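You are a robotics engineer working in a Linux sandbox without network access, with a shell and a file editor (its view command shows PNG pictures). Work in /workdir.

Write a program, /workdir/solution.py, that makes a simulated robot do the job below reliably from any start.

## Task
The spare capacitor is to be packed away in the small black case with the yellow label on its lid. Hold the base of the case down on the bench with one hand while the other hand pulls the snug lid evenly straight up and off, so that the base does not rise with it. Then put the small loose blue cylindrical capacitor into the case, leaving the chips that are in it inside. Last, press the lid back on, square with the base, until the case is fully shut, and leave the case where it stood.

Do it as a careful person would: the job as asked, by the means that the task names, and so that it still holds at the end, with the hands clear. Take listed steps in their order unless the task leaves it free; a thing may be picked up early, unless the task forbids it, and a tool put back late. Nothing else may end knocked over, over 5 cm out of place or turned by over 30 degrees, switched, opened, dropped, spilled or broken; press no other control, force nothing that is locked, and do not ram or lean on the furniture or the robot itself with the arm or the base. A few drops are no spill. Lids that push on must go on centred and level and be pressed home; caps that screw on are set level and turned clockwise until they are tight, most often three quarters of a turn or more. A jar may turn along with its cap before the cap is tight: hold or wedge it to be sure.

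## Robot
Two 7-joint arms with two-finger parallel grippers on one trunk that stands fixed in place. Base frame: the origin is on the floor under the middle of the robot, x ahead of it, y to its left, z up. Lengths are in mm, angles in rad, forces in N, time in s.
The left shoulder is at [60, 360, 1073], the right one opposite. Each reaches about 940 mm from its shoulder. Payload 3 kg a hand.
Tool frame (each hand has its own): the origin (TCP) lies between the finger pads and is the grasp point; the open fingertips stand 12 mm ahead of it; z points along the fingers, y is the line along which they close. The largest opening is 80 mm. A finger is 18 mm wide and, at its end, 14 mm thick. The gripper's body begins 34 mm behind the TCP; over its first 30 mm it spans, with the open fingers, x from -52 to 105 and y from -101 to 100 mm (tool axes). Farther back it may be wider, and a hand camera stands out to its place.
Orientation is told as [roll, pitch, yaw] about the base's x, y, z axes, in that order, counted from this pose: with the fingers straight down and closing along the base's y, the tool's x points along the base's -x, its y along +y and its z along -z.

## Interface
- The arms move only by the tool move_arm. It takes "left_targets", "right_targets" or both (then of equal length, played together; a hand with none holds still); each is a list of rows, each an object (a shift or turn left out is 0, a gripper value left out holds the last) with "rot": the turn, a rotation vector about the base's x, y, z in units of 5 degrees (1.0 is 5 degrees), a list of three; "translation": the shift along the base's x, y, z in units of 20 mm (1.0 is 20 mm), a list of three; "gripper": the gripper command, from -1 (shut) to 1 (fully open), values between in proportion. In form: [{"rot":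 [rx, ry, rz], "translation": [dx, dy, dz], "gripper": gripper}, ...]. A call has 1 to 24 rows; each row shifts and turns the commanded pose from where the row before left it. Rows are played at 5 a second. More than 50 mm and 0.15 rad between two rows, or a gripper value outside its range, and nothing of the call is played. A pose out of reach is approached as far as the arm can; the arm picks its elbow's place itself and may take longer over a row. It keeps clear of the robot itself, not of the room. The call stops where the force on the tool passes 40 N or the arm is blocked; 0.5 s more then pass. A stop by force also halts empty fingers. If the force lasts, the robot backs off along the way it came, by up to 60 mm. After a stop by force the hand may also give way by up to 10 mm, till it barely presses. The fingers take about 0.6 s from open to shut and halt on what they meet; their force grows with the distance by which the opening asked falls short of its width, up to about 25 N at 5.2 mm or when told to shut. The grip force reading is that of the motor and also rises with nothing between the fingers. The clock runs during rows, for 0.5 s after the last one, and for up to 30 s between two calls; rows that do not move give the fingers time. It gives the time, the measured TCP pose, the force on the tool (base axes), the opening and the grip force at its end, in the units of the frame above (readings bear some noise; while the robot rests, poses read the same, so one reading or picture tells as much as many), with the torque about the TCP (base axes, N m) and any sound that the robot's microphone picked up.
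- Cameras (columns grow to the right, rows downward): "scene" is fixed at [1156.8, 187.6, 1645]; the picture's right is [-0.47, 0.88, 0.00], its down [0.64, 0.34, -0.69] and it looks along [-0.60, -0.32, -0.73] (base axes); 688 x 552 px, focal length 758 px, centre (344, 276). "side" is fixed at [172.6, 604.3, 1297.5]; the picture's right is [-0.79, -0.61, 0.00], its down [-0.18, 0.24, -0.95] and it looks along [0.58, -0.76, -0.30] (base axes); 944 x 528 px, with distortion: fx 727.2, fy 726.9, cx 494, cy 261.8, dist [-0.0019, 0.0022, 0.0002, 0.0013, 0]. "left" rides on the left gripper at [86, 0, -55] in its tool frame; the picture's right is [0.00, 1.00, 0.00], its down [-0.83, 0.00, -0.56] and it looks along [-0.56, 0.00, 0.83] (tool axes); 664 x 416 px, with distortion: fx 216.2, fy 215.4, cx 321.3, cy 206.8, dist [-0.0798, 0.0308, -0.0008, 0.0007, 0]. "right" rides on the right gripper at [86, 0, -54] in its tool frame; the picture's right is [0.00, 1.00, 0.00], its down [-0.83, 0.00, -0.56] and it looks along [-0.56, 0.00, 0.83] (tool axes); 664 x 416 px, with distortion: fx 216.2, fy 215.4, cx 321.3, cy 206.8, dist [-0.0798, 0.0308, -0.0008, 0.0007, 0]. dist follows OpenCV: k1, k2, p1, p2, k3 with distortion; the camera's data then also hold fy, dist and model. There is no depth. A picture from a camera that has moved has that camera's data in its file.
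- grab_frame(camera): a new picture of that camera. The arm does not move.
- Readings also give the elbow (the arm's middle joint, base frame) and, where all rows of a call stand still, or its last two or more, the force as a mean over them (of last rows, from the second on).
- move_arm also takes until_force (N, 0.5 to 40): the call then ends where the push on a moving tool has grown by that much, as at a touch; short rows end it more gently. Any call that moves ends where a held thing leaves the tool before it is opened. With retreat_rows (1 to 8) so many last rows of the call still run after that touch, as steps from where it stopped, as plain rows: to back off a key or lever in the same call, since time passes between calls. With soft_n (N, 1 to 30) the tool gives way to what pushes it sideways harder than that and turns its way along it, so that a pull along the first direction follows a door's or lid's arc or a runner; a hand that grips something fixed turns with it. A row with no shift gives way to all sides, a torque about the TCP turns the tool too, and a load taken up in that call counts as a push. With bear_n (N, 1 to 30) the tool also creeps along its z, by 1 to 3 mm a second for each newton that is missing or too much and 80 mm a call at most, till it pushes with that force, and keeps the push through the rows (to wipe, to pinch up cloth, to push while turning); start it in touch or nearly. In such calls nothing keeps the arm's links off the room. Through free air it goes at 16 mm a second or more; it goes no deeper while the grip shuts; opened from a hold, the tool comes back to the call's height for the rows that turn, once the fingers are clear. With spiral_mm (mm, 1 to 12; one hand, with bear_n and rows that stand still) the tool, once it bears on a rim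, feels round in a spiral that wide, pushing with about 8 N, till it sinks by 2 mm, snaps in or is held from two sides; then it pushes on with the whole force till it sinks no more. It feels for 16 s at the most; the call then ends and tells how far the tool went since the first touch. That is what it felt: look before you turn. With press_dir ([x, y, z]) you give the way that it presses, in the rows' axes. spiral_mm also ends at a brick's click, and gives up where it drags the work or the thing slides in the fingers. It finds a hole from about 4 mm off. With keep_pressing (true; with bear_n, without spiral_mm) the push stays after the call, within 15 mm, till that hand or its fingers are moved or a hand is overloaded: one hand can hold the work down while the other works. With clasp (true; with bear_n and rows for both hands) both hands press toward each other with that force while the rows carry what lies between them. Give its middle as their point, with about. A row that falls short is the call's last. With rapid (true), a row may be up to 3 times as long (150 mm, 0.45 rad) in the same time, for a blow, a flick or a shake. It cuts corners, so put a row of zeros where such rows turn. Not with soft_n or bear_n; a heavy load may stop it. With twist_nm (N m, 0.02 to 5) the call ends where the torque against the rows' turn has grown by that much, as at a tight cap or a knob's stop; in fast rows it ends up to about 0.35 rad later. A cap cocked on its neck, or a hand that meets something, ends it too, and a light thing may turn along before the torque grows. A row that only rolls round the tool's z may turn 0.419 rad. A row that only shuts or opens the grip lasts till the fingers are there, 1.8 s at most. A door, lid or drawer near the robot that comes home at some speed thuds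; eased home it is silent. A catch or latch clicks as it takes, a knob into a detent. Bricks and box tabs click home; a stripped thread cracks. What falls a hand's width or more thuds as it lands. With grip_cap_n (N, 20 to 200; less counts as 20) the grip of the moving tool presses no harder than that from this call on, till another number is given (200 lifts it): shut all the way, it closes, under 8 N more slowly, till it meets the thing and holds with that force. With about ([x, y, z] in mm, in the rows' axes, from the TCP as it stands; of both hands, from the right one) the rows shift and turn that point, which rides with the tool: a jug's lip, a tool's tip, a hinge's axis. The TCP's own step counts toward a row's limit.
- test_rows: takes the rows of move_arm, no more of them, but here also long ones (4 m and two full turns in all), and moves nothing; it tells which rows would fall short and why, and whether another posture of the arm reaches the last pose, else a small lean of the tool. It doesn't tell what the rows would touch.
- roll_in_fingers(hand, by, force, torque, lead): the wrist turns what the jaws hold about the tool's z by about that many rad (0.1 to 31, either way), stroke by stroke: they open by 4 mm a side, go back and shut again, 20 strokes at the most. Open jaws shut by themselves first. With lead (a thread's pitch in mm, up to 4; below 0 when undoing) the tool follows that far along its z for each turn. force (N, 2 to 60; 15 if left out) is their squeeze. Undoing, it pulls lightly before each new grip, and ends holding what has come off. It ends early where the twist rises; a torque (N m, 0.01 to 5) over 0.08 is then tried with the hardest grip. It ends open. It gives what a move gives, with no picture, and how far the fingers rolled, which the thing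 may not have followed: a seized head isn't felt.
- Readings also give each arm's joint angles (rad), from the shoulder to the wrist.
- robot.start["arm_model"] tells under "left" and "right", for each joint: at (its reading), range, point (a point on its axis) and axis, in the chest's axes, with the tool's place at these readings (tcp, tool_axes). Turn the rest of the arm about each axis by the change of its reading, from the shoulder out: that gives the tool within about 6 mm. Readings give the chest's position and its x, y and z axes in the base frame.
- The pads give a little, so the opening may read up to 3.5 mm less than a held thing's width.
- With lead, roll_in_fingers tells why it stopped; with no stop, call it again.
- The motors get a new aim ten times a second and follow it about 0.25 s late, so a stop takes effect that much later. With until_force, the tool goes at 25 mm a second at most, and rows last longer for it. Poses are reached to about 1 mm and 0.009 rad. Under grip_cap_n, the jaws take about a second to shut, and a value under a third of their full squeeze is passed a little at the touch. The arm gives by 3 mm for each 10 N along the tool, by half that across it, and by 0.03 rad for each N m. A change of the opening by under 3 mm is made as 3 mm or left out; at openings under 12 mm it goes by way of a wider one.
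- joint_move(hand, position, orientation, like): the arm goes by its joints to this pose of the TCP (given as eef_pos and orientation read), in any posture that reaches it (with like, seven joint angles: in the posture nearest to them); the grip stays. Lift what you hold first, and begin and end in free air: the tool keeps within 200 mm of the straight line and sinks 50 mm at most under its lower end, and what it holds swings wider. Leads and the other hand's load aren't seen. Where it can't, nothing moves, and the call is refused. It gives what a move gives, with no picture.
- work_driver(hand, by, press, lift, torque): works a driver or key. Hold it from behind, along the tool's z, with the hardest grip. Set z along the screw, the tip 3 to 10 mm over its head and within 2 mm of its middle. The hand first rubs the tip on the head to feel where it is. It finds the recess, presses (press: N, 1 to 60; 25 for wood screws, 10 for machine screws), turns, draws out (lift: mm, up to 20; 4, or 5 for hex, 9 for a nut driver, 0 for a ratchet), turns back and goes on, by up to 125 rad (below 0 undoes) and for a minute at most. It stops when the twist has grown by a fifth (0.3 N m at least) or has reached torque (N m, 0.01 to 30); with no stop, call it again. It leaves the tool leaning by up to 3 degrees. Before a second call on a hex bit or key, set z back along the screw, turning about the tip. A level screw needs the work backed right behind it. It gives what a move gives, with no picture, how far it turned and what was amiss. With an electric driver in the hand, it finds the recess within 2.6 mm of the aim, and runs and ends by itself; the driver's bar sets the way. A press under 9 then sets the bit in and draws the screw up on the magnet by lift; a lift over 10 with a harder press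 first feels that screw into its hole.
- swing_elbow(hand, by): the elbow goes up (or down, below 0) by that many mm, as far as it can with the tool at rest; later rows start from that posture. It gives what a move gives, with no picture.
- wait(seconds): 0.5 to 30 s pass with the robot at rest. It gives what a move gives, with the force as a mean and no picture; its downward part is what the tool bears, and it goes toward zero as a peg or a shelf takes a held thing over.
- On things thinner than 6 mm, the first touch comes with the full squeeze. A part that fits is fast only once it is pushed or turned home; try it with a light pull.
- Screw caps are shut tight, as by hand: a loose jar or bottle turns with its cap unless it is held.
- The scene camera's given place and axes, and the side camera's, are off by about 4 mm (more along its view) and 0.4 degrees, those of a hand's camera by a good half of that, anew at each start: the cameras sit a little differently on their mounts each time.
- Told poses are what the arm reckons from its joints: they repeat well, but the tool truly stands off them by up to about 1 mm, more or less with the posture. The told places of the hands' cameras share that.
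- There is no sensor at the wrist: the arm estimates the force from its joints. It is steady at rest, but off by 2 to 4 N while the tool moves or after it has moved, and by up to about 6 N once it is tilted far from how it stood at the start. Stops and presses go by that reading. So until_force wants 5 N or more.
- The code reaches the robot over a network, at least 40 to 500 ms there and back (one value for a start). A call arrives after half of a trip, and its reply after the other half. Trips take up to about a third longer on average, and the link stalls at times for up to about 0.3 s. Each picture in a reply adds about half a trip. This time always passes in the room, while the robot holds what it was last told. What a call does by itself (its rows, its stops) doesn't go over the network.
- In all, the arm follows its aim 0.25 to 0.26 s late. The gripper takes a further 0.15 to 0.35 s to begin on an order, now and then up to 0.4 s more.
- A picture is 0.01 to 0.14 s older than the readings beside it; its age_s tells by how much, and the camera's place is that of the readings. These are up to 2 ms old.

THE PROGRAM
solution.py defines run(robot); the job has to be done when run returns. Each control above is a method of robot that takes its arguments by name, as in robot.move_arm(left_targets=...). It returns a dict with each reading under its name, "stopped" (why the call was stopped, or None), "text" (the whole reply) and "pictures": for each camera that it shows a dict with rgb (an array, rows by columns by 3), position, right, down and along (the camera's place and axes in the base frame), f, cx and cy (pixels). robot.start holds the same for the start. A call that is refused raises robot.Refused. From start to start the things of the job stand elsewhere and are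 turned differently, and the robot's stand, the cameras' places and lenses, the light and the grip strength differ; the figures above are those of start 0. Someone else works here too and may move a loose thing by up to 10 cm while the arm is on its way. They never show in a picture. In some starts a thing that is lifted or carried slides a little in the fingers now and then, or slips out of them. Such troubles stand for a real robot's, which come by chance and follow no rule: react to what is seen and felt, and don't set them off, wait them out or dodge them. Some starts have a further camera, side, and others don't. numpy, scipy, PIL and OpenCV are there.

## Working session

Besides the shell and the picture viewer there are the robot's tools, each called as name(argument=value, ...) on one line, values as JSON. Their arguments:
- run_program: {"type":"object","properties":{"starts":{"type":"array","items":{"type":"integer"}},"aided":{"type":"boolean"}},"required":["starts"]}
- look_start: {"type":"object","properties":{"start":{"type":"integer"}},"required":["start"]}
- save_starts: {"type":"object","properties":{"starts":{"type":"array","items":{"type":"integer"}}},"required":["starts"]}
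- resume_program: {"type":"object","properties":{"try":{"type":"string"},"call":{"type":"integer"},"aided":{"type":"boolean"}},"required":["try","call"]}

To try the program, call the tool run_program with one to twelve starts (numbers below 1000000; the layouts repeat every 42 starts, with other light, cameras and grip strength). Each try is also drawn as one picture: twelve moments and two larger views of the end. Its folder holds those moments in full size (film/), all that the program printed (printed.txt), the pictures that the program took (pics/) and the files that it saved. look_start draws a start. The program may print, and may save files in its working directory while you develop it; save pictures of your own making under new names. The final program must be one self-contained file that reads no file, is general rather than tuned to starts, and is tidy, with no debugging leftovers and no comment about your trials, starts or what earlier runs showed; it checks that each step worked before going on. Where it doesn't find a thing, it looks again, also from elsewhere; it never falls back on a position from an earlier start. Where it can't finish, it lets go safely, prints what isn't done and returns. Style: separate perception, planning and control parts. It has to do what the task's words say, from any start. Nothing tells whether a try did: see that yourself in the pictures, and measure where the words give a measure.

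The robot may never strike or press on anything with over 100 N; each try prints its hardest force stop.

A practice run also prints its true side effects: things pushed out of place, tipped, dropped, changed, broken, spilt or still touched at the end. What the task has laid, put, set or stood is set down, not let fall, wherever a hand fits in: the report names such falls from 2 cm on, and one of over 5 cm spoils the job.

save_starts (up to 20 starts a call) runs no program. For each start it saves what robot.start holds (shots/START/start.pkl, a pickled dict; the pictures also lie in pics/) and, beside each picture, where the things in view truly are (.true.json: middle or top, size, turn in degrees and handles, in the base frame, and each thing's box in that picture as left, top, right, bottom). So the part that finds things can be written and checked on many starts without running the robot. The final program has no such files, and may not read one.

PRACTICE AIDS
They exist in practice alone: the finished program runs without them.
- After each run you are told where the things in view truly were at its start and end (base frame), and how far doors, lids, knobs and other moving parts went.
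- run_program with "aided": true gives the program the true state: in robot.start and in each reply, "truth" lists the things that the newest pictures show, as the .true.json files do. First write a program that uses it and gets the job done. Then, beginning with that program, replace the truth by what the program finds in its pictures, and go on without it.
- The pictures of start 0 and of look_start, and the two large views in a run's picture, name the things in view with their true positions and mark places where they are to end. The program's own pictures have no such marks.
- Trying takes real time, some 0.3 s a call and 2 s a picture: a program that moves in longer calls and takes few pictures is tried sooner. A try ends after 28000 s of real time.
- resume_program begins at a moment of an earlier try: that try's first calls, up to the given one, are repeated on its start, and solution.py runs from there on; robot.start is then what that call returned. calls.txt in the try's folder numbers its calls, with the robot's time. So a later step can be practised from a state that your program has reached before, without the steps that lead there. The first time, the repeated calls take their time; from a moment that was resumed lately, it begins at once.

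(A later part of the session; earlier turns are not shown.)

```bash
cd /workdir && cat src/d_control.py
```

```text
# =============================================================================
# Control
# =============================================================================

LIGHT_TOUCH, TOUCH = 5.0, 8.0
HOLD_DOWN = 14.0
HARDEST_PRESS = 28.0
LID_CLEAR = 14.0
FIRM_DEPTH = 8.0
PARKING_GAP = 175.0
CARRY_HEIGHT = BASE_SIZE[2] + 7.0
CROSSING_HEIGHT = 115.0
PRESS_OFFSETS = ([0, 0, 0], [0, 2.5, 0], [0, -2.5, 0], [2, 0, 0], [-2, 0, 0])


class Arms:
    """The robot's moves, readings and pictures."""

    def __init__(self, robot):
        self.robot = robot
        self.reading = robot.start
        self.cameras = list(robot.start["pictures"])
        self.mounts = {}
        self.sounds = ""

    def pose(self, hand):
        axes = Rotation.from_euler("xyz", self.reading[hand + "_orientation"]).as_matrix() @ FINGERS_DOWN
        return Pose(self.reading[hand + "_eef_pos"], axes)

    def support(self, hand):
        """The upward force on a hand."""
        return self.reading[hand + "_contact_force"][2]

    def opening(self, hand):
        return self.reading[hand + "_opening"]

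    def loaded(self, hand):
        return self.opening(hand) > 2 and self.reading[hand + "_grasp_force"] > 8

    def holds(self, hand, width):
        return self.loaded(hand) and -4.5 < self.opening(hand) - width < 2.5

    def look(self, *cameras):
        """New views from the given cameras, or from all."""
        return [View(camera, self.robot.grab_frame(camera=camera)["pictures"][camera], self.mounts)
                for camera in cameras or self.cameras]

    def waypoints(self, hand, path, step):
        poses = [self.pose(hand)]
        for goal in path:
            poses += blend(hand, poses[-1], goal, step)
        return poses

    @staticmethod
    def rows(poses):
        return [{"translation": ((end.p - start.p) / 20).tolist(),
                 "rot": (np.degrees(turn_between(start.R, end.R)) / 5).tolist()}
                for start, end in zip(poses, poses[1:])]

    def reaches(self, hand, path):
        poses = self.waypoints(hand, path, 45.0)
        some = [poses[i] for i in np.linspace(0, len(poses) - 1, min(len(poses), 25)).round().astype(int)]
        return "fall short" not in self.robot.test_rows(**{hand + "_targets": self.rows(some)})["text"]

    def play(self, rows, touch=None):
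        """Play rows for one hand or both; False if they were stopped."""
        count = max(map(len, rows.values()))
        options = {"until_force": touch} if touch else {}
        for first in range(0, count, 24):
            targets = {hand + "_targets": (some + [{}] * (count - len(some)))[first:first + 24]
                       for hand, some in rows.items()}
            self.reading = self.robot.move_arm(**targets, **options)
            self.sounds += " ".join(line for line in self.reading["text"].splitlines() if line.startswith("heard"))
            if self.reading["stopped"]:
                return False
        return True

    def move(self, step, touch=None, **paths):
        """Lead hands through lists of poses, step mm a row; False if they were stopped."""
        return self.play({hand: self.rows(self.waypoints(hand, path, step)) + [{}]
                          for hand, path in paths.items()}, touch)

    def travel(self, step=40.0, touch=None, **paths):
        """A move through free air."""
        if not self.move(step, touch, **paths):
            raise Failure("a move was cut short: %s" % self.reading["stopped"])

    def settle(self, hand, goal, touch=TOUCH):
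        """Ease a hand to a pose near by, till it is there or touches; returns the distance left."""
        for _ in range(3):
            free = self.move(10.0, touch, **{hand: blend(hand, self.pose(hand), goal, 1.5)[-5:]})
            here = self.pose(hand)
            if not free or (norm(here.p - goal.p) < 0.9 and norm(turn_between(here.R, goal.R)) < 0.008):
                break
        return norm(here.p - goal.p)

    def lift(self, hand, height, step=10.0, touch=None):
        """Raise a hand's aim, or lower it, whatever the hand bears on."""
        return self.move(step, touch, **{hand: [self.pose(hand).raised(height)]})

    def grip(self, hand, opening):
        self.play({hand: [{"gripper": opening / 40 - 1}]})


def persist(step, tries):
    """Do a step, beginning it anew whenever one of its checks fails."""
    for _ in range(tries - 1):
        try:
            return step()
        except Failure as failure:
            print("Trying again: %s." % failure)
    return step()


class Job:
    """The steps of the job. Each checks its result and can be begun anew."""

    def __init__(self, robot):
        self.arms = Arms(robot)
        self.home = None
        self.base = None
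        self.bed = 0.0
        self.lid = None
        self.lid_in_hand = None
        self.capacitor = None
        self.ground = None
        self.blocked = []
        self.presses = 0

    @property
    def bench(self):
        return self.base.p[2]

    # ---- Getting about and looking ----

    def way(self, hand, goal):
        """A way to a pose that passes over the things on the bench."""
        if self.base is None:
            return [goal]
        return arch(self.arms.pose(hand), goal, self.bench + CROSSING_HEIGHT)

    def hop(self, **goals):
        self.arms.travel(**{hand: self.way(hand, goal) for hand, goal in goals.items()})

    def search(self, name, find, stands):
        """What find sees in new pictures, taken with the hands at each of the stands if need be."""
        for stand in [None] + stands:
            if stand:
                self.hop(**stand)
            views = self.arms.look()
            found = find(views)
            if found:
                return found, views
        raise Failure("the %s is not to be seen" % name)

    def withdraw(self, hand):
        """Open a hand that may be round the case, and take it up and away."""
        arms = self.arms
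        if arms.opening(hand) < WIDE_OPEN - 5:
            arms.grip(hand, WIDE_OPEN)
        if self.base and arms.pose(hand).p[2] < self.bench + CROSSING_HEIGHT - 10:
            outward = self.base.R[:, 1] * (1 if hand == "left" else -1)
            near = arms.pose(hand).shifted(15 * outward).raised(20)
            arms.travel(20.0, **{hand: [near, near.shifted(45 * outward).raised(80)]})

    def watch_base(self):
        """Bring the right hand's camera over the open base, and find the base in its picture."""
        arms = self.arms
        if apart(arms.pose("right"), self.base @ RIGHT_WATCHING) > 12:
            self.hop(right=self.base @ RIGHT_ABOVE)
            arms.travel(25.0, right=[self.base @ RIGHT_WATCHING])
        stands = [{"right": self.base @ pose} for pose in (RIGHT_ABOVE, RIGHT_ASIDE)]
        base, views = self.search("base", lambda views: find_base(views, self.base), stands)
        moved = apart(base, self.base) > 20
        if moved:
            self.home = base @ self.base.inverse() @ self.home
        self.base = base
        if moved:
            raise Failure("the base has been moved")
        return next(view for view in views if view.camera == "right")

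    # ---- Opening the case ----

    def grip_case(self):
        """Find the shut case and close the left hand on its lid."""
        arms = self.arms
        for hand in HANDS:
            self.withdraw(hand)
        high = max(arms.pose(hand).p[2] for hand in HANDS) + 20
        stands = [{"left": Pose([x, y + 220, high], FINGERS_DOWN), "right": Pose([x, y - 220, high], FINGERS_DOWN)}
                  for x, y in ((620, 60), (620, -120), (560, 240))]
        self.base, views = self.search("case", find_case, stands)

        self.hop(left=self.base @ LEFT_ABOVE, right=self.base @ RIGHT_ABOVE.shifted([-30, -20, 0]))
        near = arms.look()
        views = self.confirm_case(views, near, CASE_SPREAD)
        self.ground = Ground(views, self.bench)
        self.capacitor = next(iter(find_capacitors(near, self.bench)), None)

        arms.grip("left", PICK_OPENING)
        arms.travel(left=[self.base @ LID_GRIP.raised(28)], right=[self.base @ RIGHT_WATCHING.shifted([-15, -25, 15])])
        if arms.settle("left", self.base @ LID_GRIP.raised(19)) > 3 or arms.lift("left", -16, 1.5, LIGHT_TOUCH):
            raise Failure("the lid was not felt where it was seen")
        top = lowest(arms.pose("left"), finger_points(PICK_OPENING))
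        self.base = self.base.raised(top - CASE_HEIGHT - self.bench)
        arms.lift("left", 8)
        arms.grip("left", WIDE_OPEN)
        self.confirm_case(views, arms.look(*HANDS), CASE_SPREAD * [1, 1, 0.02, 1, 1, 1])

        if arms.settle("left", self.base @ LID_GRIP) > 2.5:
            raise Failure("the left hand did not get round the lid")
        arms.grip("left", 0)
        if not arms.holds("left", LID_SIZE[0]):
            raise Failure("the left hand did not get hold of the lid")
        self.lid_in_hand = arms.pose("left").inverse() @ self.base

    def confirm_case(self, views, fresh, spread):
        """Refine the case's pose with fresh views, which must show it where the earlier ones did."""
        seen = fit_outline(fresh, CASE_SHAPE, self.base, CASE_SPREAD)
        if apart(seen, self.base) > 12 or agreement(fresh, CASE_SHAPE, seen)[0] < 0.5:
            raise Failure("the case is no longer where it was")
        self.base = fit_outline(views + fresh, CASE_SHAPE, self.base, spread, calibrate=True)
        return views + fresh

    def slide_case(self, hand, spot):
        """Slide the case along the bench with a hand that holds it."""
        spot = spot.raised(self.bench - spot.p[2])
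        if apart(spot, self.base) > 1.5:
            start = self.arms.pose(hand)
            self.arms.settle(hand, spot @ self.base.inverse() @ start, touch=2 * TOUCH)
            moved = self.arms.pose(hand) @ start.inverse() @ self.base
            self.base = flat_pose([*moved.p[:2], self.bench], moved.yaw)

    def hold_base(self):
        arms = self.arms
        arms.travel(25.0, right=[self.base @ BASE_GRIP.shifted([0, -35, 10])])
        if arms.settle("right", self.base @ BASE_GRIP) > 2.5:
            raise Failure("the right hand did not get round the base")
        arms.grip("right", 0)
        if not arms.holds("right", BASE_SIZE[0]):
            raise Failure("the right hand did not get hold of the base")

    def release_base(self):
        self.arms.grip("right", WIDE_OPEN)
        self.arms.travel(20.0, right=[self.base @ RIGHT_WATCHING])

    def pull_lid(self):
        """Pull the lid straight up, always pressing the base down harder than the lid pulls."""
        arms = self.arms
        idle = {hand: arms.support(hand) for hand in HANDS}
        start = arms.pose("left")
        arms.sounds = ""
        sunk, off = 0.0, False
        for _ in range(8):
            pull = idle["left"] - arms.support("left")
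            while arms.support("right") - idle["right"] < max(HOLD_DOWN, pull + 8) and sunk < 15:
                arms.lift("right", -2.5)
                sunk += 2.5
            arms.lift("left", 2.0, step=1.0)
            off = "pop" in arms.sounds or (arms.pose("left").p[2] > start.p[2] + 5 and arms.loaded("left"))
            if off or not arms.loaded("left"):
                break
        if off:
            arms.move(5.0, left=[start.raised(LID_CLEAR)])
        else:
            arms.grip("left", WIDE_OPEN)
        arms.lift("right", sunk)
        if not off:
            raise Failure("the lid did not come off")

    def open_case(self):
        self.grip_case()
        self.home = self.home or self.base
        self.slide_case("left", plan_work_spot(self.base, self.capacitor, self.ground))
        self.hold_base()
        self.pull_lid()
        self.release_base()

    # ---- The lid off the case ----

    @property
    def lid_held(self):
        return self.arms.holds("left", LID_SIZE[0])

    def carry_lid(self, *places):
        """Carry the lid through these poses of its own."""
        self.arms.travel(20.0, left=[place @ self.lid_in_hand.inverse() for place in places])

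    def check_lid(self):
        """See how the lid sits in the fingers now; True if they have it firmly."""
        if not self.lid_held:
            raise Failure("the lid has slipped out of the fingers")
        hand = self.arms.pose("left")
        lid = find_held_lid(self.arms.look(), hand @ self.lid_in_hand, self.base)
        if lid is None:
            self.set_lid_down()
            raise Failure("the lid is not seen in the fingers")
        self.lid_in_hand = hand.inverse() @ lid
        return grip_depth(self.lid_in_hand) > FIRM_DEPTH

    def set_lid_down(self):
        """Lower the lid onto what is under it and let go."""
        arms = self.arms
        self.lid = arms.pose("left") @ self.lid_in_hand
        over_base = norm(self.base.local(self.lid.p)[:2]) < LID_SIZE[1]
        rest = plan_lid_rest(self.lid, self.lid_in_hand, self.bench + BASE_SIZE[2] * over_base)
        arms.settle("left", rest, LIGHT_TOUCH)
        arms.grip("left", WIDE_OPEN)
        self.lid = rest @ self.lid_in_hand
        self.withdraw("left")

    def find_lid(self):
        """Find the lid where it was set down or has fallen."""
        self.withdraw("left")
        stands = [{"left": self.base @ LEFT_ABOVE.shifted([x, y, 0]), "right": self.base @ RIGHT_ASIDE}
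                  for x, y in ((0, 120), (-60, 20), (-30, 240))]
        self.lid, _ = self.search("lid", lambda views: find_loose_lid(views, self.base), stands)

    def take_lid(self):
        """Pick up the loose lid, and raise it level with room to pass over the base."""
        arms = self.arms
        self.find_lid()
        grip = plan_lid_pick(self.lid, self.base, self.home)
        if grip is None:
            raise Failure("the left hand cannot get at the lid")
        self.hop(right=self.base @ RIGHT_ASIDE)
        self.hop(left=(self.lid @ grip).raised(60))
        for height in (24, 0):
            views = arms.look()
            seen = fit_outline(views, LID_SHAPE, self.lid, LOOSE_LID_SPREAD, self.base)
            if apart(seen, self.lid) > 15 or agreement(views, LID_SHAPE, seen, self.base)[0] < 0.5:
                raise Failure("the lid is no longer where it was")
            self.lid = seen
            if arms.settle("left", (self.lid @ grip).raised(height), LIGHT_TOUCH) > 3:
                raise Failure("the left hand did not get round the lid")
        arms.grip("left", 0)
        if not self.lid_held:
            raise Failure("the left hand did not get hold of the lid")
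        self.lid_in_hand = arms.pose("left").inverse() @ self.lid
        height = self.bench + BASE_SIZE[2] + LID_CLEAR - lowest(self.lid, LID.corners)
        lifted, self.lid = self.lid.raised(height), None
        self.carry_lid(lifted, flat_pose([*lifted.p[:2], self.bench + LID_CLEAR], self.base.yaw))

    def clear_lid(self):
        """Get the lid, and the left hand with it, out of the right hand's way."""
        beyond = PARKING_GAP + (max(self.base.local(self.capacitor.centre)[1], 0) if self.capacitor else 0)
        if not self.lid_held and self.lid is None:
            self.find_lid()
        if not self.lid_held and BASE.distance(self.base, self.lid.apply(LID.corners)).min() < 50:
            self.take_lid()
        if self.lid_held:
            place = self.base.local((self.arms.pose("left") @ self.lid_in_hand).p)
            if place[1] < beyond - 15:
                past = Pose([0, max(place[1], LID_SIZE[1] + 15), place[2]])
                self.carry_lid(self.base @ past, self.base @ Pose([0, beyond, -20]))
                if not self.check_lid():
                    self.set_lid_down()
        if not self.lid_held:
            self.hop(left=self.base @ LEFT_ABOVE.shifted([0, beyond, 0]))

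    # ---- The capacitor ----

    def locate_capacitor(self):
        stands = [{"right": Pose(self.base.p + [x, y, 150], hand_axes(heading, 0.0))}
                  for x, y, heading in ((-90, -150, np.pi), (-90, -380, np.pi), (-110, -20, np.pi), (-60, -200, 0))]
        found, _ = self.search("capacitor", lambda views: find_capacitors(views, self.bench), stands)
        self.capacitor = found[0]

    def sight_capacitor(self, hand, within):
        """Look at the capacitor from the hand that is to take it."""
        expected = self.capacitor
        found = find_capacitors(self.arms.look(hand), self.bench)
        seen = min(found, key=lambda can: norm(can.centre - expected.centre), default=None)
        moved = norm(seen.centre - expected.centre) if seen else np.inf
        self.capacitor = seen if moved < 130 else None
        if moved > within:
            raise Failure("the capacitor is no longer where it was")

    def picks(self, hand):
        """The ways to take the capacitor, without those like one that ran into something."""
        return [pick for pick in plan_picks(hand, self.capacitor, self.base, self.bed, self.lid)
                if all(apart(pick.pose, pose) > 12 for pose in self.blocked)]

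    def choose_pick(self):
        """A way to take the capacitor. If the right hand has none, slide the base, or use the left."""
        picks = self.picks("right")
        if not picks:
            spot = plan_work_spot(self.base, self.capacitor, self.ground)
            if plan_picks("right", self.capacitor, spot):
                self.watch_base()
                self.hold_base()
                self.slide_case("right", spot)
                self.release_base()
                picks = self.picks("right")
        if not picks and self.picks("left"):
            if self.lid_held:
                self.set_lid_down()
            self.hop(right=self.base @ RIGHT_ASIDE)
            picks = self.picks("left")
        for pick in picks[:40:4]:
            if self.arms.reaches(pick.hand, [pick.pose.raised(40), pick.pose]):
                return pick
        raise Failure("no hand can get at the capacitor")

    def take_capacitor(self):
        arms = self.arms
        pick = self.choose_pick()
        hand = pick.hand
        self.hop(**{hand: pick.pose.raised(90)})
        arms.grip(hand, PICK_OPENING)
        for within, height in ((15, 42), (6, 14), (4, 0)):
            self.sight_capacitor(hand, within)
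            pick = min(self.picks(hand), default=None,
                       key=lambda other: other.cost + 20 * norm(turn_between(other.pose.R, pick.pose.R)))
            if pick is None or (height < 40 and norm(turn_between(arms.pose(hand).R, pick.pose.R)) > 0.4):
                raise Failure("the capacitor has to be taken another way")
            if arms.settle(hand, pick.pose.raised(height), TOUCH if height else LIGHT_TOUCH) > 4:
                self.blocked.append(pick.pose)
                raise Failure("the hand met something above the capacitor")
        arms.grip(hand, 0)
        if not arms.holds(hand, 2 * CAN_RADIUS):
            arms.grip(hand, PICK_OPENING)
            raise Failure("the hand did not get hold of the capacitor")
        return pick

    def lay_capacitor(self, pick):
        """Carry the capacitor low to the base, and lay it there with room for its leads."""
        arms, hand, can = self.arms, pick.hand, self.capacitor
        self.capacitor = None
        _, release = plan_release(hand, self.base, self.bed, pick.pitch)
        leads = can.leads * np.sign(flat_pose(can.centre, can.yaw).R[:, 0] @ pick.pose.R[:, 0])
        across = self.base.R[:, 0]
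        release = release.shifted(-5 * leads * np.sign(release.R[:, 0] @ across) * across)
        lifted = pick.pose.raised(CARRY_HEIGHT)
        arms.travel(12.0, **{hand: [lifted]})
        arms.travel(20.0, **{hand: [release.raised(lifted.p[2] - release.p[2])]})
        if not arms.holds(hand, 2 * CAN_RADIUS):
            raise Failure("the capacitor has slipped out of the fingers")
        arms.settle(hand, release, LIGHT_TOUCH)
        arms.grip(hand, RELEASE_OPENING)
        arms.travel(10.0, **{hand: [release.raised(30)]})

    def capacitor_packed(self):
        """Look into the base: whether the capacitor is there, and where there is room for it."""
        persist(self.clear_lid, 4)
        view = self.watch_base()
        self.bed = find_bed(view, self.base)
        return lies_in_case(view, self.base)

    def pack_capacitor(self):
        for hand in HANDS:
            if self.arms.holds(hand, 2 * CAN_RADIUS):
                self.let_go(hand)
        if self.capacitor is None:
            if self.capacitor_packed():
                return
            self.locate_capacitor()
        persist(self.clear_lid, 4)
        self.lay_capacitor(self.take_capacitor())
        if not self.capacitor_packed():
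            raise Failure("the capacitor is not in the case")

    # ---- Shutting the case ----

    def bring_lid(self, regrip):
        """Bring the lid over the base. With regrip, set it down first if it has slid in the fingers."""
        if not self.lid_held:
            self.take_lid()
        arms = self.arms
        place = self.base.local((arms.pose("left") @ self.lid_in_hand).p)
        if place[1] > LID_SIZE[1] + 15:
            self.carry_lid(self.base @ Pose([0, LID_SIZE[1] + 15, LID_CLEAR]))
            if not self.check_lid() and regrip:
                self.set_lid_down()
                raise Failure("the lid has slid in the fingers")
            self.carry_lid(self.base @ Pose([0, LID_SIZE[1] + 15, LID_CLEAR]))
        room = self.lid_in_hand.local(PALM)[:, 1].min() - RIGHT_WATCHING.apply(PALM)[:, 1].max()
        if room > 15:
            self.watch_base()
        else:
            self.hop(right=self.base @ RIGHT_ASIDE)
        self.carry_lid(self.base.raised(LID_CLEAR))
        self.check_lid()

    def press_lid(self):
        """Set the lid square on the base and press till it snaps."""
        arms = self.arms
        offset = PRESS_OFFSETS[self.presses % len(PRESS_OFFSETS)]
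        self.presses += 1
        shut = self.base @ Pose(offset) @ self.lid_in_hand.inverse()
        arms.sounds = ""
        arms.settle("left", shut.raised(4))
        idle, sunk = arms.support("left"), 0.0
        while "snap" not in arms.sounds and arms.support("left") - idle < HARDEST_PRESS and sunk < 27:
            arms.lift("left", -3.0, step=1.5)
            sunk += 3.0
        arms.lift("left", excess(sunk, 4))
        if "snap" not in arms.sounds:
            arms.lift("left", LID_CLEAR)
            raise Failure("the lid did not snap shut")

    def shut_case(self):
        self.regrips = getattr(self, "regrips", 0) + 1
        self.bring_lid(regrip=self.regrips <= 3)
        self.press_lid()

    def leave_case(self):
        """Slide the case back to where it stood, take the hands away and look it over."""
        if not self.lid_held:
            self.grip_case()
        self.arms.travel(right=[self.base @ RIGHT_ABOVE])
        self.slide_case("left", self.home)
        self.withdraw("left")
        views = self.arms.look()
        case = fit_outline(views, CASE_SHAPE, self.base, BASE_SPREAD)
        if apart(case, self.home) > 8 or agreement(views, CASE_SHAPE, case)[0] < 0.6:
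            raise Failure("the shut case is not seen where it stood")

    def let_go(self, hand):
        """Lower what a hand holds till it rests, open the hand and raise it."""
        arms = self.arms
        if arms.loaded(hand):
            arms.lift(hand, -70, 2.0, LIGHT_TOUCH)
            arms.grip(hand, min(arms.opening(hand) + 14, WIDE_OPEN))
        if self.base:
            arms.lift(hand, excess(self.bench + CROSSING_HEIGHT, arms.pose(hand).p[2]), 15.0)


def run(robot):
    job = Job(robot)
    steps = [("taking the lid off", job.open_case, 4),
             ("getting the lid out of the way", job.capacitor_packed, 3),
             ("putting the capacitor into the case", job.pack_capacitor, 8),
             ("pressing the lid back on", job.shut_case, 8),
             ("leaving the case where it stood", job.leave_case, 3)]
    for index, (_, step, tries) in enumerate(steps):
        try:
            persist(step, tries)
        except (Failure, robot.Refused) as failure:
            for hand in HANDS:
                job.let_go(hand)
            print("Not done: %s (%s)." % ("; ".join(name for name, _, _ in steps[index:]), failure))
            return
    print("The capacitor is in the case, and the case is shut where it stood.")
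```

```bash
cd /workdir && cat src/z_dev.py build.sh summ.py dev.py mont.py; ls runs; ls runs/010_start8
```

```text
# ---- development wrapper ----
import traceback as _tb, builtins as _bi
np.set_printoptions(precision=2, suppress=True, linewidth=220)
_run = run
_log = open('log.txt', 'w', buffering=1)
def log(*a): _bi.print(*a, file=_log)
def print(*a):
    log('##', *a)
    _bi.print(*a)
def _watch(name, show):
    f = globals()[name]
    def g(*a, **k):
        r = f(*a, **k)
        try: log('   ~', name, show(r, *a, **k))
        except Exception as e: log('   ~', name, r, e)
        return r
    globals()[name] = g
def _ps(p): return f"{p.p} rot {np.degrees(turn_between(np.eye(3), p.R))}"
def _ag(*a): return np.array(agreement(*a))
_watch('find_base', lambda r, v, e: f"{_ps(r)} {_ag(v, BASE_SHAPE, r)}")
_watch('find_case', lambda r, v: f"{_ps(r)} {_ag(v, CASE_SHAPE, r)}")
_watch('find_loose_lid', lambda r, v, b: f"{_ps(Pose(r.apply([0,0,46]), r.R))} {_ag(v, LID_SHAPE, r, b)}")
_watch('find_held_lid', lambda r, v, e, b: f"{_ps(Pose(r.apply([0,0,46]), r.R))} change {r.p - e.p} {_ag(v, LID_SHAPE, r, b)}")
_watch('find_capacitors', lambda r, v, b: [(c.centre[:2], round(np.degrees(c.yaw)), c.leads) for c in r])
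_watch('find_bed', lambda r, *a: r)
_watch('lies_in_case', lambda r, *a: r)
_watch('grip_depth', lambda r, *a: round(r, 1))
_confirm = Job.confirm_case
def confirm_case(s, views, fresh, spread):
    b = s.base; r = _confirm(s, views, fresh, spread); log('   ~ confirm', b.p, '->', _ps(s.base), _ag(fresh, CASE_SHAPE, s.base)); return r
Job.confirm_case = confirm_case
class _Logged:
    def __init__(s, robot):
        s._r = robot; s.start = robot.start; s.Refused = robot.Refused; s.n = 0; s.seen = {}
        s.truth(robot.start)
    def truth(s, r):
        k = 0
        for t in r.get('truth') or []:
            if any(w in t['name'] for w in ('case', 'capacitor', 'chip')):
                name = t['name']
                if name == 'spare chip': k += 1; name += str(k)
                v = np.array([*t['centre'], t.get('yaw') or 0, t.get('tilt') or 0], float)
                if name not in s.seen or np.abs(s.seen[name] - v).max() > (2.5 if 'spare chip' in name else 1.5):
                    s.seen[name] = v; log('        T', name, v)
    def __getattr__(s, name):
        f = getattr(s._r, name)
        def call(**k):
            r = f(**k); s.n += 1
            who = '<'.join([x.name for x in _tb.extract_stack()[:-1][::-1] if x.name not in ('play', 'move', 'run') and x.name[0] not in '_<'][:2])
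            if name == 'grab_frame':
                pass
            elif name == 'test_rows':
                log(f"  #{s.n} test {r['text'][:150]}")
            else:
                out = f"  #{s.n} t{r['clock']:.0f} {who}"
                for h in HANDS:
                    if h + '_targets' in k or k.get('hand') == h:
                        out += f" | {h[0].upper()} {r[h+'_eef_pos']} F{r[h+'_contact_force']} o{r[h+'_opening']} g{r[h+'_grasp_force']}"
                extra = [l for l in r['text'].split('\n') if l and l != r['stopped'] and not l.startswith(("left_", "right_", "chest", "clock", "left joints", "right joints", "stops so far"))]
                log(out, *(['STOP:', r['stopped']] if r['stopped'] else []), *(['TEXT:'] + extra if extra else []))
            s.truth(r)
            return r
        return call
def run(robot):
    try:
        _run(_Logged(robot))
    except Exception:
        print('CRASH', _tb.format_exc())
#!/bin/bash
cd /workdir
python3 - "$@" <<'PY'
import sys
parts=[open(f'src/{f}.py').read().strip('\n') for f in ('a_head','b_see','c_plan','d_control')]
s='\n\n\n'.join(parts)+'\n'
if 'dev' in sys.argv[1:]: s+=open('src/z_dev.py').read()
for a in sys.argv[1:]:
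    if a.endswith('.py'): s+='\n'+open(a).read()
open('solution.py','w').write(s); compile(s,'solution.py','exec'); print(len(s.splitlines()),'lines')
PY
import sys,glob,re
for d in sorted(glob.glob('runs/*')):
    n=int(d.split('/')[1][:3])
    if not int(sys.argv[1])<=n<=int(sys.argv[2] if len(sys.argv)>2 else 9999): continue
    try: L=open(d+'/log.txt').read().split('\n')
    except Exception: print(d,'no log'); continue
    last={}
    for l in L:
        m=re.match(r'\s+T (.*?) \[(.*)\]',l)
        if m: last[m[1]]=m[2].split()
    print('==',d,' '.join(f"{k[-6:]}:{','.join(x.rstrip('.') for x in v)}" for k,v in last.items()))
    for l in L:
        if 'STOP' in l or 'not done' in l.lower() or 'CRASH' in l or 'Error' in l or 'fall short' in l or ('TEXT' in l and not re.search(r'TEXT: heard: (pop|snap)$',l)) or l.startswith('## Try'): print('    ',l.strip()[:330])
import json,time,pickle,sys,glob,os
for f in ('a_head','b_see','c_plan'): exec(open(f'/workdir/src/{f}.py').read())
np.set_printoptions(precision=2,suppress=True,linewidth=200)
from mont import mont
def pic(path):
    d=json.load(open(path+'.json')); d['rgb']=cv2.imread(path+'.png')[...,::-1].copy(); return d
def view(path,mounts): return View(path.split('_')[-1],pic(path),mounts)
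def draw(v,shape,pose,scale=2):
    im=cv2.resize(np.clip(v.rgb[...,::-1]*1.15,0,255).astype(np.uint8),None,fx=scale,fy=scale,interpolation=cv2.INTER_CUBIC)
    _,px,n=outline(v,v.pose,shape,pose)
    off=find_edges(v,px,n,3) if len(px) else []
    for p,o in zip(px,off):
        cv2.circle(im,tuple(np.round((p+.5)*scale-.5).astype(int)),2,(0,255,0) if abs(o)<1.5 else (0,0,255),-1)
    return im
import sys, cv2, numpy as np
def mont(files, cols, out, w=None, labels=None):
    ims=[cv2.imread(f) if isinstance(f,str) else f for f in files]
    if w: ims=[cv2.resize(i,(w,int(i.shape[0]*w/i.shape[1])),interpolation=cv2.INTER_AREA if w<i.shape[1] else cv2.INTER_CUBIC) for i in ims]
    H=max(i.shape[0] for i in ims); W=max(i.shape[1] for i in ims)
    rows=(len(ims)+cols-1)//cols
    M=np.zeros((rows*H,cols*W,3),np.uint8)
    for k,i in enumerate(ims):
        r,c=divmod(k,cols); M[r*H:r*H+i.shape[0],c*W:c*W+i.shape[1]]=i
        if labels: cv2.putText(M,str(labels[k]),(c*W+4,r*H+16),0,0.55,(0,255,0),1,cv2.LINE_AA)
    cv2.imwrite(out,M)
003_start21
004_start21
005_start21
006_start20
007_start21
008_start21
009_start0
009_start1
009_start2
009_start3
009_start4
009_start5
009_start6
009_start7
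009_start8
009_start9
010_start8
010_start9
calls.txt
film
film.png
log.txt
pics
printed.txt
solution.py
```

```bash
cd /workdir && cat runs/010_start8/log.txt | cut -c1-260
```

```text
        T black chip case [829.  99. 870.   0.   0.]
        T spare capacitor [ 786.  -96.  855. -100.    0.]
   ~ find_case [830.49  97.9  844.94] rot [ 0.   -0.   -0.01] [1.   1.   0.93 0.92]
  #5 t6 travel<hop | L [830.4, 160.1, 1001.3] F[2.3, 0.1, 1.4] o80.1 g0.1 | R [800.7, -47.8, 970.4] F[-0.5, 1.1, 2.2] o80.1 g0.1
        T chip case lid [829.  99. 896.   0.   0.]
   ~ confirm [830.49  97.9  844.94] -> [828.88  99.98 847.77] rot [ 0.   -0.   -0.11] [1.   1.   0.94 0.74]
   ~ find_capacitors [(array([ 783.91, -103.98]), 82, 0), (array([1295.66, -390.01]), 172, 0)]
  #10 t9 grip<grip_case | L [830.4, 160.0, 1001.3] F[2.6, 0.1, 1.3] o23.8 g0.1
  #11 t10 travel<grip_case | L [828.6, 102.4, 930.9] F[0.4, 1.1, 1.8] o23.8 g0.0 | R [814.1, -11.3, 909.4] F[-0.6, 1.5, 2.1] o80.1 g0.1
  #12 t12 settle<grip_case | L [828.9, 102.3, 923.1] F[0.4, -0.5, 1.9] o23.8 g0.1
  #13 t14 lift<grip_case | L [829.2, 102.3, 917.3] F[0.4, 1.0, 1.7] o23.8 g0.1 STOP: stopped in row 8 (left hand): the force on the tool changed by as much as was asked; the commanded pose now lies on the row's line, as far along as the tool got
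  #14 t15 lift<grip_case | L [829.0, 102.3, 924.7] F[1.0, 0.4, 1.0] o23.8 g0.1
  #15 t17 grip<grip_case | L [829.0, 102.3, 924.8] F[0.9, 0.6, 1.0] o80.1 g0.0
   ~ confirm [828.88  99.98 850.28] -> [828.43  99.37 850.11] rot [ 0.   -0.   -0.21] [1.   0.88]
  #18 t20 settle<grip_case | L [828.5, 100.9, 906.7] F[1.6, 1.0, 1.9] o80.1 g0.2
  #19 t21 grip<grip_case | L [828.5, 100.9, 906.7] F[1.7, 1.1, 2.1] o57.1 g35.6
  #20 t24 settle<slide_case | L [812.6, 101.1, 906.4] F[0.9, 0.1, 1.2] o57.1 g35.4
        T black chip case [813.  99. 870.   0.   0.]
        T chip case lid [813.  99. 896.   0.   0.]
  #21 t25 travel<hold_base | R [812.2, 18.2, 885.9] F[0.2, 0.2, 3.4] o80.1 g0.1
  #22 t28 settle<hold_base | R [812.0, 53.5, 875.9] F[2.2, 0.5, 2.5] o80.1 g0.0
  #23 t30 grip<hold_base | R [812.4, 53.6, 875.9] F[3.8, 0.9, 2.4] o56.6 g35.9
  #24 t30 lift<pull_lid | R [812.8, 53.5, 875.9] F[1.7, 0.1, 6.0] o56.6 g36.4
  #25 t32 lift<pull_lid | R [812.8, 53.4, 875.9] F[2.3, 1.1, 9.9] o56.6 g35.6
  #26 t32 lift<pull_lid | R [813.3, 53.7, 875.8] F[-2.3, -0.5, 14.2] o56.6 g35.8
  #27 t34 lift<pull_lid | R [813.4, 54.0, 875.9] F[-1.7, 0.8, 18.7] o56.6 g36.1
  #28 t35 lift<pull_lid | L [812.8, 101.1, 906.7] F[5.7, -0.4, -0.5] o57.1 g35.8
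  #29 t36 lift<pull_lid | L [811.4, 100.8, 910.7] F[2.6, 0.2, 0.3] o57.1 g35.8 TEXT: heard: pop
        T chip case lid [812.  99. 900.   0.   0.]
  #30 t37 pull_lid<open_case | L [812.6, 101.2, 920.2] F[2.1, 0.5, 2.0] o57.1 g35.6
        T chip case lid [813.  99. 910.   0.   0.]
  #31 t38 lift<pull_lid | R [812.1, 53.5, 875.9] F[2.5, 1.9, 3.2] o56.6 g35.9
  #32 t39 grip<release_base | R [812.1, 53.5, 875.8] F[2.9, 2.0, 2.5] o79.5 g0.1
  #33 t40 travel<release_base | R [812.4, 13.7, 896.1] F[0.5, 1.9, 0.4] o79.5 g0.1
  #34 t43 travel<carry_lid | L [813.3, 276.3, 887.0] F[1.4, 1.3, 0.9] o57.1 g36.1
        T chip case lid [814. 274. 877.   0.   0.]
        T spare chip1 [812.  78. 880.   5.   0.]
        T spare chip2 [812. 120. 880.  -4.   0.]
   ~ find_held_lid [814.16 275.5  877.09] rot [0.25 0.12 0.03] change [0.93 0.92 0.68] [0.79 0.57 0.56 0.3 ]
   ~ grip_depth 11.3
   ~ find_base [811.81  99.7  850.28] rot [-0.    0.   -0.34] [1.   1.   0.44 0.43]
   ~ find_bed 1.0
   ~ lies_in_case False
  #43 test every row is in reach
  #44 t47 travel<hop | R [783.9, -104.6, 954.9] F[1.6, 1.9, 2.3] o79.5 g0.0
        T spare chip1 [812. 120. 880.  -4.   0.]
        T spare chip2 [812.  78. 880.   5.   0.]
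  #45 t48 grip<take_capacitor | R [784.0, -104.4, 954.8] F[1.7, 1.9, 2.4] o24.1 g0.1
   ~ find_capacitors [(array([ 784.21, -102.73]), 81, 0)]
  #47 t52 settle<take_capacitor | R [783.1, -102.7, 910.4] F[1.6, 1.7, 2.8] o24.1 g0.1
   ~ find_capacitors [(array([ 784.01, -103.03]), 78, 0)]
  #49 t55 settle<take_capacitor | R [783.6, -102.4, 881.4] F[1.2, 2.8, 0.7] o24.1 g0.1
   ~ find_capacitors [(array([ 783.59, -102.97]), 80, 1)]
  #51 t57 settle<take_capacitor | R [783.9, -102.4, 867.6] F[0.0, 2.7, 1.5] o24.1 g0.0
  #52 t58 grip<take_capacitor | R [783.9, -102.4, 868.0] F[0.0, 2.8, 1.8] o8.7 g36.8
        T spare capacitor [784. -95. 855. -91.   8.]
  #53 t60 travel<lay_capacitor | R [783.5, -102.3, 914.1] F[1.2, 1.7, 0.8] o8.7 g35.8
        T spare capacitor [784. -95. 901. -91.   8.]
  #54 t65 travel<lay_capacitor | R [794.3, -0.8, 913.8] F[2.5, 2.8, 2.2] o0.0 g27.7 STOP: stopped in row 22 (right hand): the held thing left the tool; the commanded pose is now the measured one
        T spare capacitor [ 911.   65.  865. -126.   90.]
        T spare chip1 [812.  78. 880.   5.   0.]
        T spare chip2 [812. 120. 880.  -4.   0.]
## Trying again: a move was cut short: stopped in row 22 (right hand): the held thing left the tool; the commanded pose is now the measured one.
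  #55 t70 travel<hop | R [809.8, -24.5, 975.9] F[0.3, 1.3, 2.0] o0.0 g28.1
  #56 t71 travel<hop | R [810.7, -25.9, 977.0] F[0.3, 1.8, 1.0] o0.0 g28.5
  #57 t73 travel<watch_base | R [810.9, 13.4, 895.5] F[-0.5, 3.0, 2.8] o0.0 g27.8
   ~ find_base [811.78  99.69 850.39] rot [-0.    0.   -0.33] [1.   1.   0.46 0.44]
   ~ find_bed 1.0
   ~ lies_in_case False
   ~ find_capacitors [(array([914.43,  66.39]), 21, 1), (array([915.81,  44.1 ]), 106, 0)]
  #66 t80 settle<set_lid_down | L [813.0, 270.9, 871.8] F[1.0, -0.2, 1.1] o57.1 g36.3
        T chip case lid [814. 270. 861.   0.   6.]
  #67 t81 grip<set_lid_down | L [813.6, 270.0, 871.7] F[1.1, 0.2, 0.7] o80.1 g0.2
        T chip case lid [814. 269. 856.   0.   0.]
  #68 t83 travel<withdraw | L [813.7, 330.2, 971.2] F[0.3, 0.1, 1.9] o80.1 g0.1
  #69 t85 travel<hop | R [810.6, -116.6, 986.2] F[0.5, 0.7, 2.7] o0.0 g27.5
  #70 test every row is in reach
  #71 t90 travel<hop | L [912.9, 66.0, 957.8] F[0.1, -0.1, 0.9] o80.1 g0.0
  #72 t92 grip<take_capacitor | L [912.9, 66.2, 957.8] F[0.2, -0.1, 1.0] o23.8 g0.1
   ~ find_capacitors []
## Trying again: the capacitor is no longer where it was.
  #74 t97 travel<hop | L [812.0, 336.1, 1007.6] F[3.2, 0.4, 1.7] o23.8 g0.1
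  #75 t99 travel<hop | R [810.7, -26.3, 976.5] F[-0.5, 0.3, 0.9] o0.0 g28.2
  #76 t100 travel<watch_base | R [811.5, 13.8, 896.7] F[0.2, 0.1, 3.6] o0.0 g28.0
   ~ find_base [811.74  99.7  850.35] rot [-0.    0.   -0.36] [1.   1.   1.   0.34]
   ~ find_bed 1.0
   ~ lies_in_case False
   ~ find_capacitors [(array([914.31,  66.23]), 22, 1)]
  #85 t103 travel<hop | L [813.2, 336.6, 1006.1] F[2.2, -0.5, 2.7] o23.8 g0.1
  #86 t109 travel<hop | R [810.2, -116.4, 986.4] F[0.5, 2.5, 0.5] o0.0 g28.1
  #87 test every row is in reach
  #88 t114 travel<hop | L [913.7, 66.4, 956.3] F[-0.5, -1.1, 0.0] o23.8 g0.1
  #89 t115 grip<take_capacitor | L [913.7, 66.6, 956.5] F[-0.3, -1.1, 0.3] o23.8 g0.1
   ~ find_capacitors []
## Trying again: the capacitor is no longer where it was.
  #91 t120 travel<hop | L [812.9, 336.5, 1007.7] F[1.4, 0.1, 2.9] o23.8 g0.0
  #92 t122 travel<hop | R [811.3, -26.4, 976.0] F[-0.3, 2.6, 3.9] o0.0 g27.6
  #93 t124 travel<watch_base | R [811.3, 13.5, 896.2] F[1.5, 0.0, 2.7] o0.0 g27.9
   ~ find_base [811.78  99.8  850.27] rot [-0.    0.   -0.34] [1.   1.   1.   0.34]
   ~ find_bed 1.0
   ~ lies_in_case False
   ~ find_capacitors [(array([914.4 ,  66.24]), 21, 1)]
  #102 t126 travel<hop | L [813.2, 336.8, 1006.2] F[1.1, -0.2, 1.8] o23.8 g0.1
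  #103 t132 travel<hop | R [810.2, -115.8, 987.1] F[-0.5, 3.2, 2.1] o0.0 g27.3
  #104 test every row is in reach
  #105 t137 travel<hop | L [912.6, 66.8, 958.8] F[-0.4, -0.6, 0.4] o23.8 g0.0
  #106 t138 grip<take_capacitor | L [912.6, 67.0, 958.6] F[-0.7, -0.5, 0.5] o23.8 g0.1
   ~ find_capacitors []
## Trying again: the capacitor is no longer where it was.
  #108 t143 travel<hop | L [813.1, 336.6, 1007.3] F[0.4, 1.1, 0.4] o23.8 g0.1
  #109 t145 travel<hop | R [811.3, -25.1, 975.9] F[0.1, 0.4, 0.9] o0.0 g27.4
  #110 t146 travel<watch_base | R [811.2, 12.8, 896.2] F[1.0, 2.8, 3.1] o0.0 g28.8
   ~ find_base [811.78  99.79 850.27] rot [-0.    0.   -0.36] [1.   1.   1.   0.38]
   ~ find_bed 1.0
   ~ lies_in_case False
   ~ find_capacitors [(array([914.7 ,  66.55]), 22, 1)]
  #119 t149 travel<hop | L [813.3, 336.4, 1005.8] F[1.3, 0.3, 1.7] o23.8 g0.0
  #120 t155 travel<hop | R [810.0, -116.5, 986.9] F[0.8, 0.5, 2.8] o0.0 g28.0
  #121 test every row is in reach
  #122 t160 travel<hop | L [914.2, 66.6, 958.1] F[-1.9, -1.1, 1.4] o23.8 g0.0
  #123 t161 grip<take_capacitor | L [914.1, 66.6, 958.0] F[-2.0, -1.1, 1.4] o23.8 g0.1
   ~ find_capacitors []
## Trying again: the capacitor is no longer where it was.
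  #125 t166 travel<hop | L [813.4, 337.0, 1008.0] F[1.1, 1.0, 1.4] o23.8 g0.1
  #126 t168 travel<hop | R [811.5, -26.2, 976.5] F[2.1, 0.7, 2.8] o0.0 g28.3
  #127 t170 travel<watch_base | R [810.5, 13.7, 896.0] F[1.6, -0.5, 3.7] o0.0 g28.1
   ~ find_base [811.74  99.73 850.3 ] rot [-0.    0.   -0.34] [1.   1.   1.   0.36]
   ~ find_bed 1.0
   ~ lies_in_case False
   ~ find_capacitors [(array([914.63,  66.38]), 22, 1)]
  #136 t172 travel<hop | L [813.1, 336.9, 1005.8] F[1.0, 0.7, 1.3] o23.8 g0.0
  #137 t178 travel<hop | R [810.7, -116.1, 986.0] F[1.1, 1.6, 3.7] o0.0 g28.5
  #138 test every row is in reach
  #139 t183 travel<hop | L [914.2, 66.6, 958.2] F[0.4, -0.9, 0.1] o23.8 g0.0
  #140 t184 grip<take_capacitor | L [914.2, 66.8, 958.4] F[0.3, -0.9, -0.1] o23.8 g0.1
   ~ find_capacitors []
## Trying again: the capacitor is no longer where it was.
  #142 t189 travel<hop | L [813.3, 336.4, 1006.6] F[2.8, 1.7, 2.0] o23.8 g0.1
  #143 t191 travel<hop | R [811.2, -26.6, 976.6] F[2.4, 0.8, 3.0] o0.0 g28.4
  #144 t192 travel<watch_base | R [811.0, 14.5, 896.1] F[2.6, 1.1, 4.7] o0.0 g27.8
   ~ find_base [811.83  99.85 850.26] rot [-0.    0.   -0.38] [1.   1.   1.   0.34]
   ~ find_bed 1.0
   ~ lies_in_case False
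   ~ find_capacitors [(array([914.56,  66.39]), 21, 1)]
  #153 t195 travel<hop | L [813.3, 336.7, 1006.0] F[2.0, 1.2, 2.5] o23.8 g0.0
  #154 t201 travel<hop | R [810.5, -117.0, 986.1] F[-0.8, 1.2, 1.4] o0.0 g28.3
  #155 test every row is in reach
  #156 t206 travel<hop | L [912.2, 67.0, 958.0] F[0.2, -0.2, 1.3] o23.8 g0.0
  #157 t207 grip<take_capacitor | L [912.2, 66.8, 958.2] F[0.4, 0.2, 1.6] o23.8 g0.1
   ~ find_capacitors []
## Trying again: the capacitor is no longer where it was.
  #159 t212 travel<hop | L [813.3, 336.1, 1007.6] F[1.9, 0.6, 2.5] o23.8 g0.0
  #160 t214 travel<hop | R [811.2, -26.1, 977.2] F[1.0, 1.5, 2.6] o0.0 g28.2
  #161 t215 travel<watch_base | R [811.2, 14.2, 894.9] F[-0.5, 1.9, 2.1] o0.0 g27.6
   ~ find_base [811.68  99.84 850.27] rot [-0.    0.   -0.35] [1.   1.   1.   0.38]
   ~ find_bed 1.0
   ~ lies_in_case False
   ~ find_capacitors [(array([914.47,  66.54]), 22, 1)]
  #170 t218 travel<hop | L [813.1, 336.5, 1005.9] F[0.7, 1.0, 2.1] o23.8 g0.0
  #171 t224 travel<hop | R [810.1, -116.4, 987.6] F[2.0, 0.8, 2.0] o0.0 g27.8
  #172 test every row is in reach
  #173 t229 travel<hop | L [913.9, 66.6, 957.6] F[0.4, -2.4, 0.2] o23.8 g0.1
  #174 t230 grip<take_capacitor | L [913.9, 66.7, 957.9] F[0.5, -2.3, 0.4] o23.8 g0.0
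   ~ find_capacitors []
  #176 t231 lift<let_go | L [913.7, 66.9, 965.1] F[-0.6, 0.2, 0.2] o23.8 g0.1
  #177 t232 lift<let_go | R [810.1, -116.4, 987.4] F[0.9, 0.5, 1.8] o0.0 g27.7
## Not done: putting the capacitor into the case; pressing the lid back on; leaving the case where it stood (the capacitor is no longer where it was).
```

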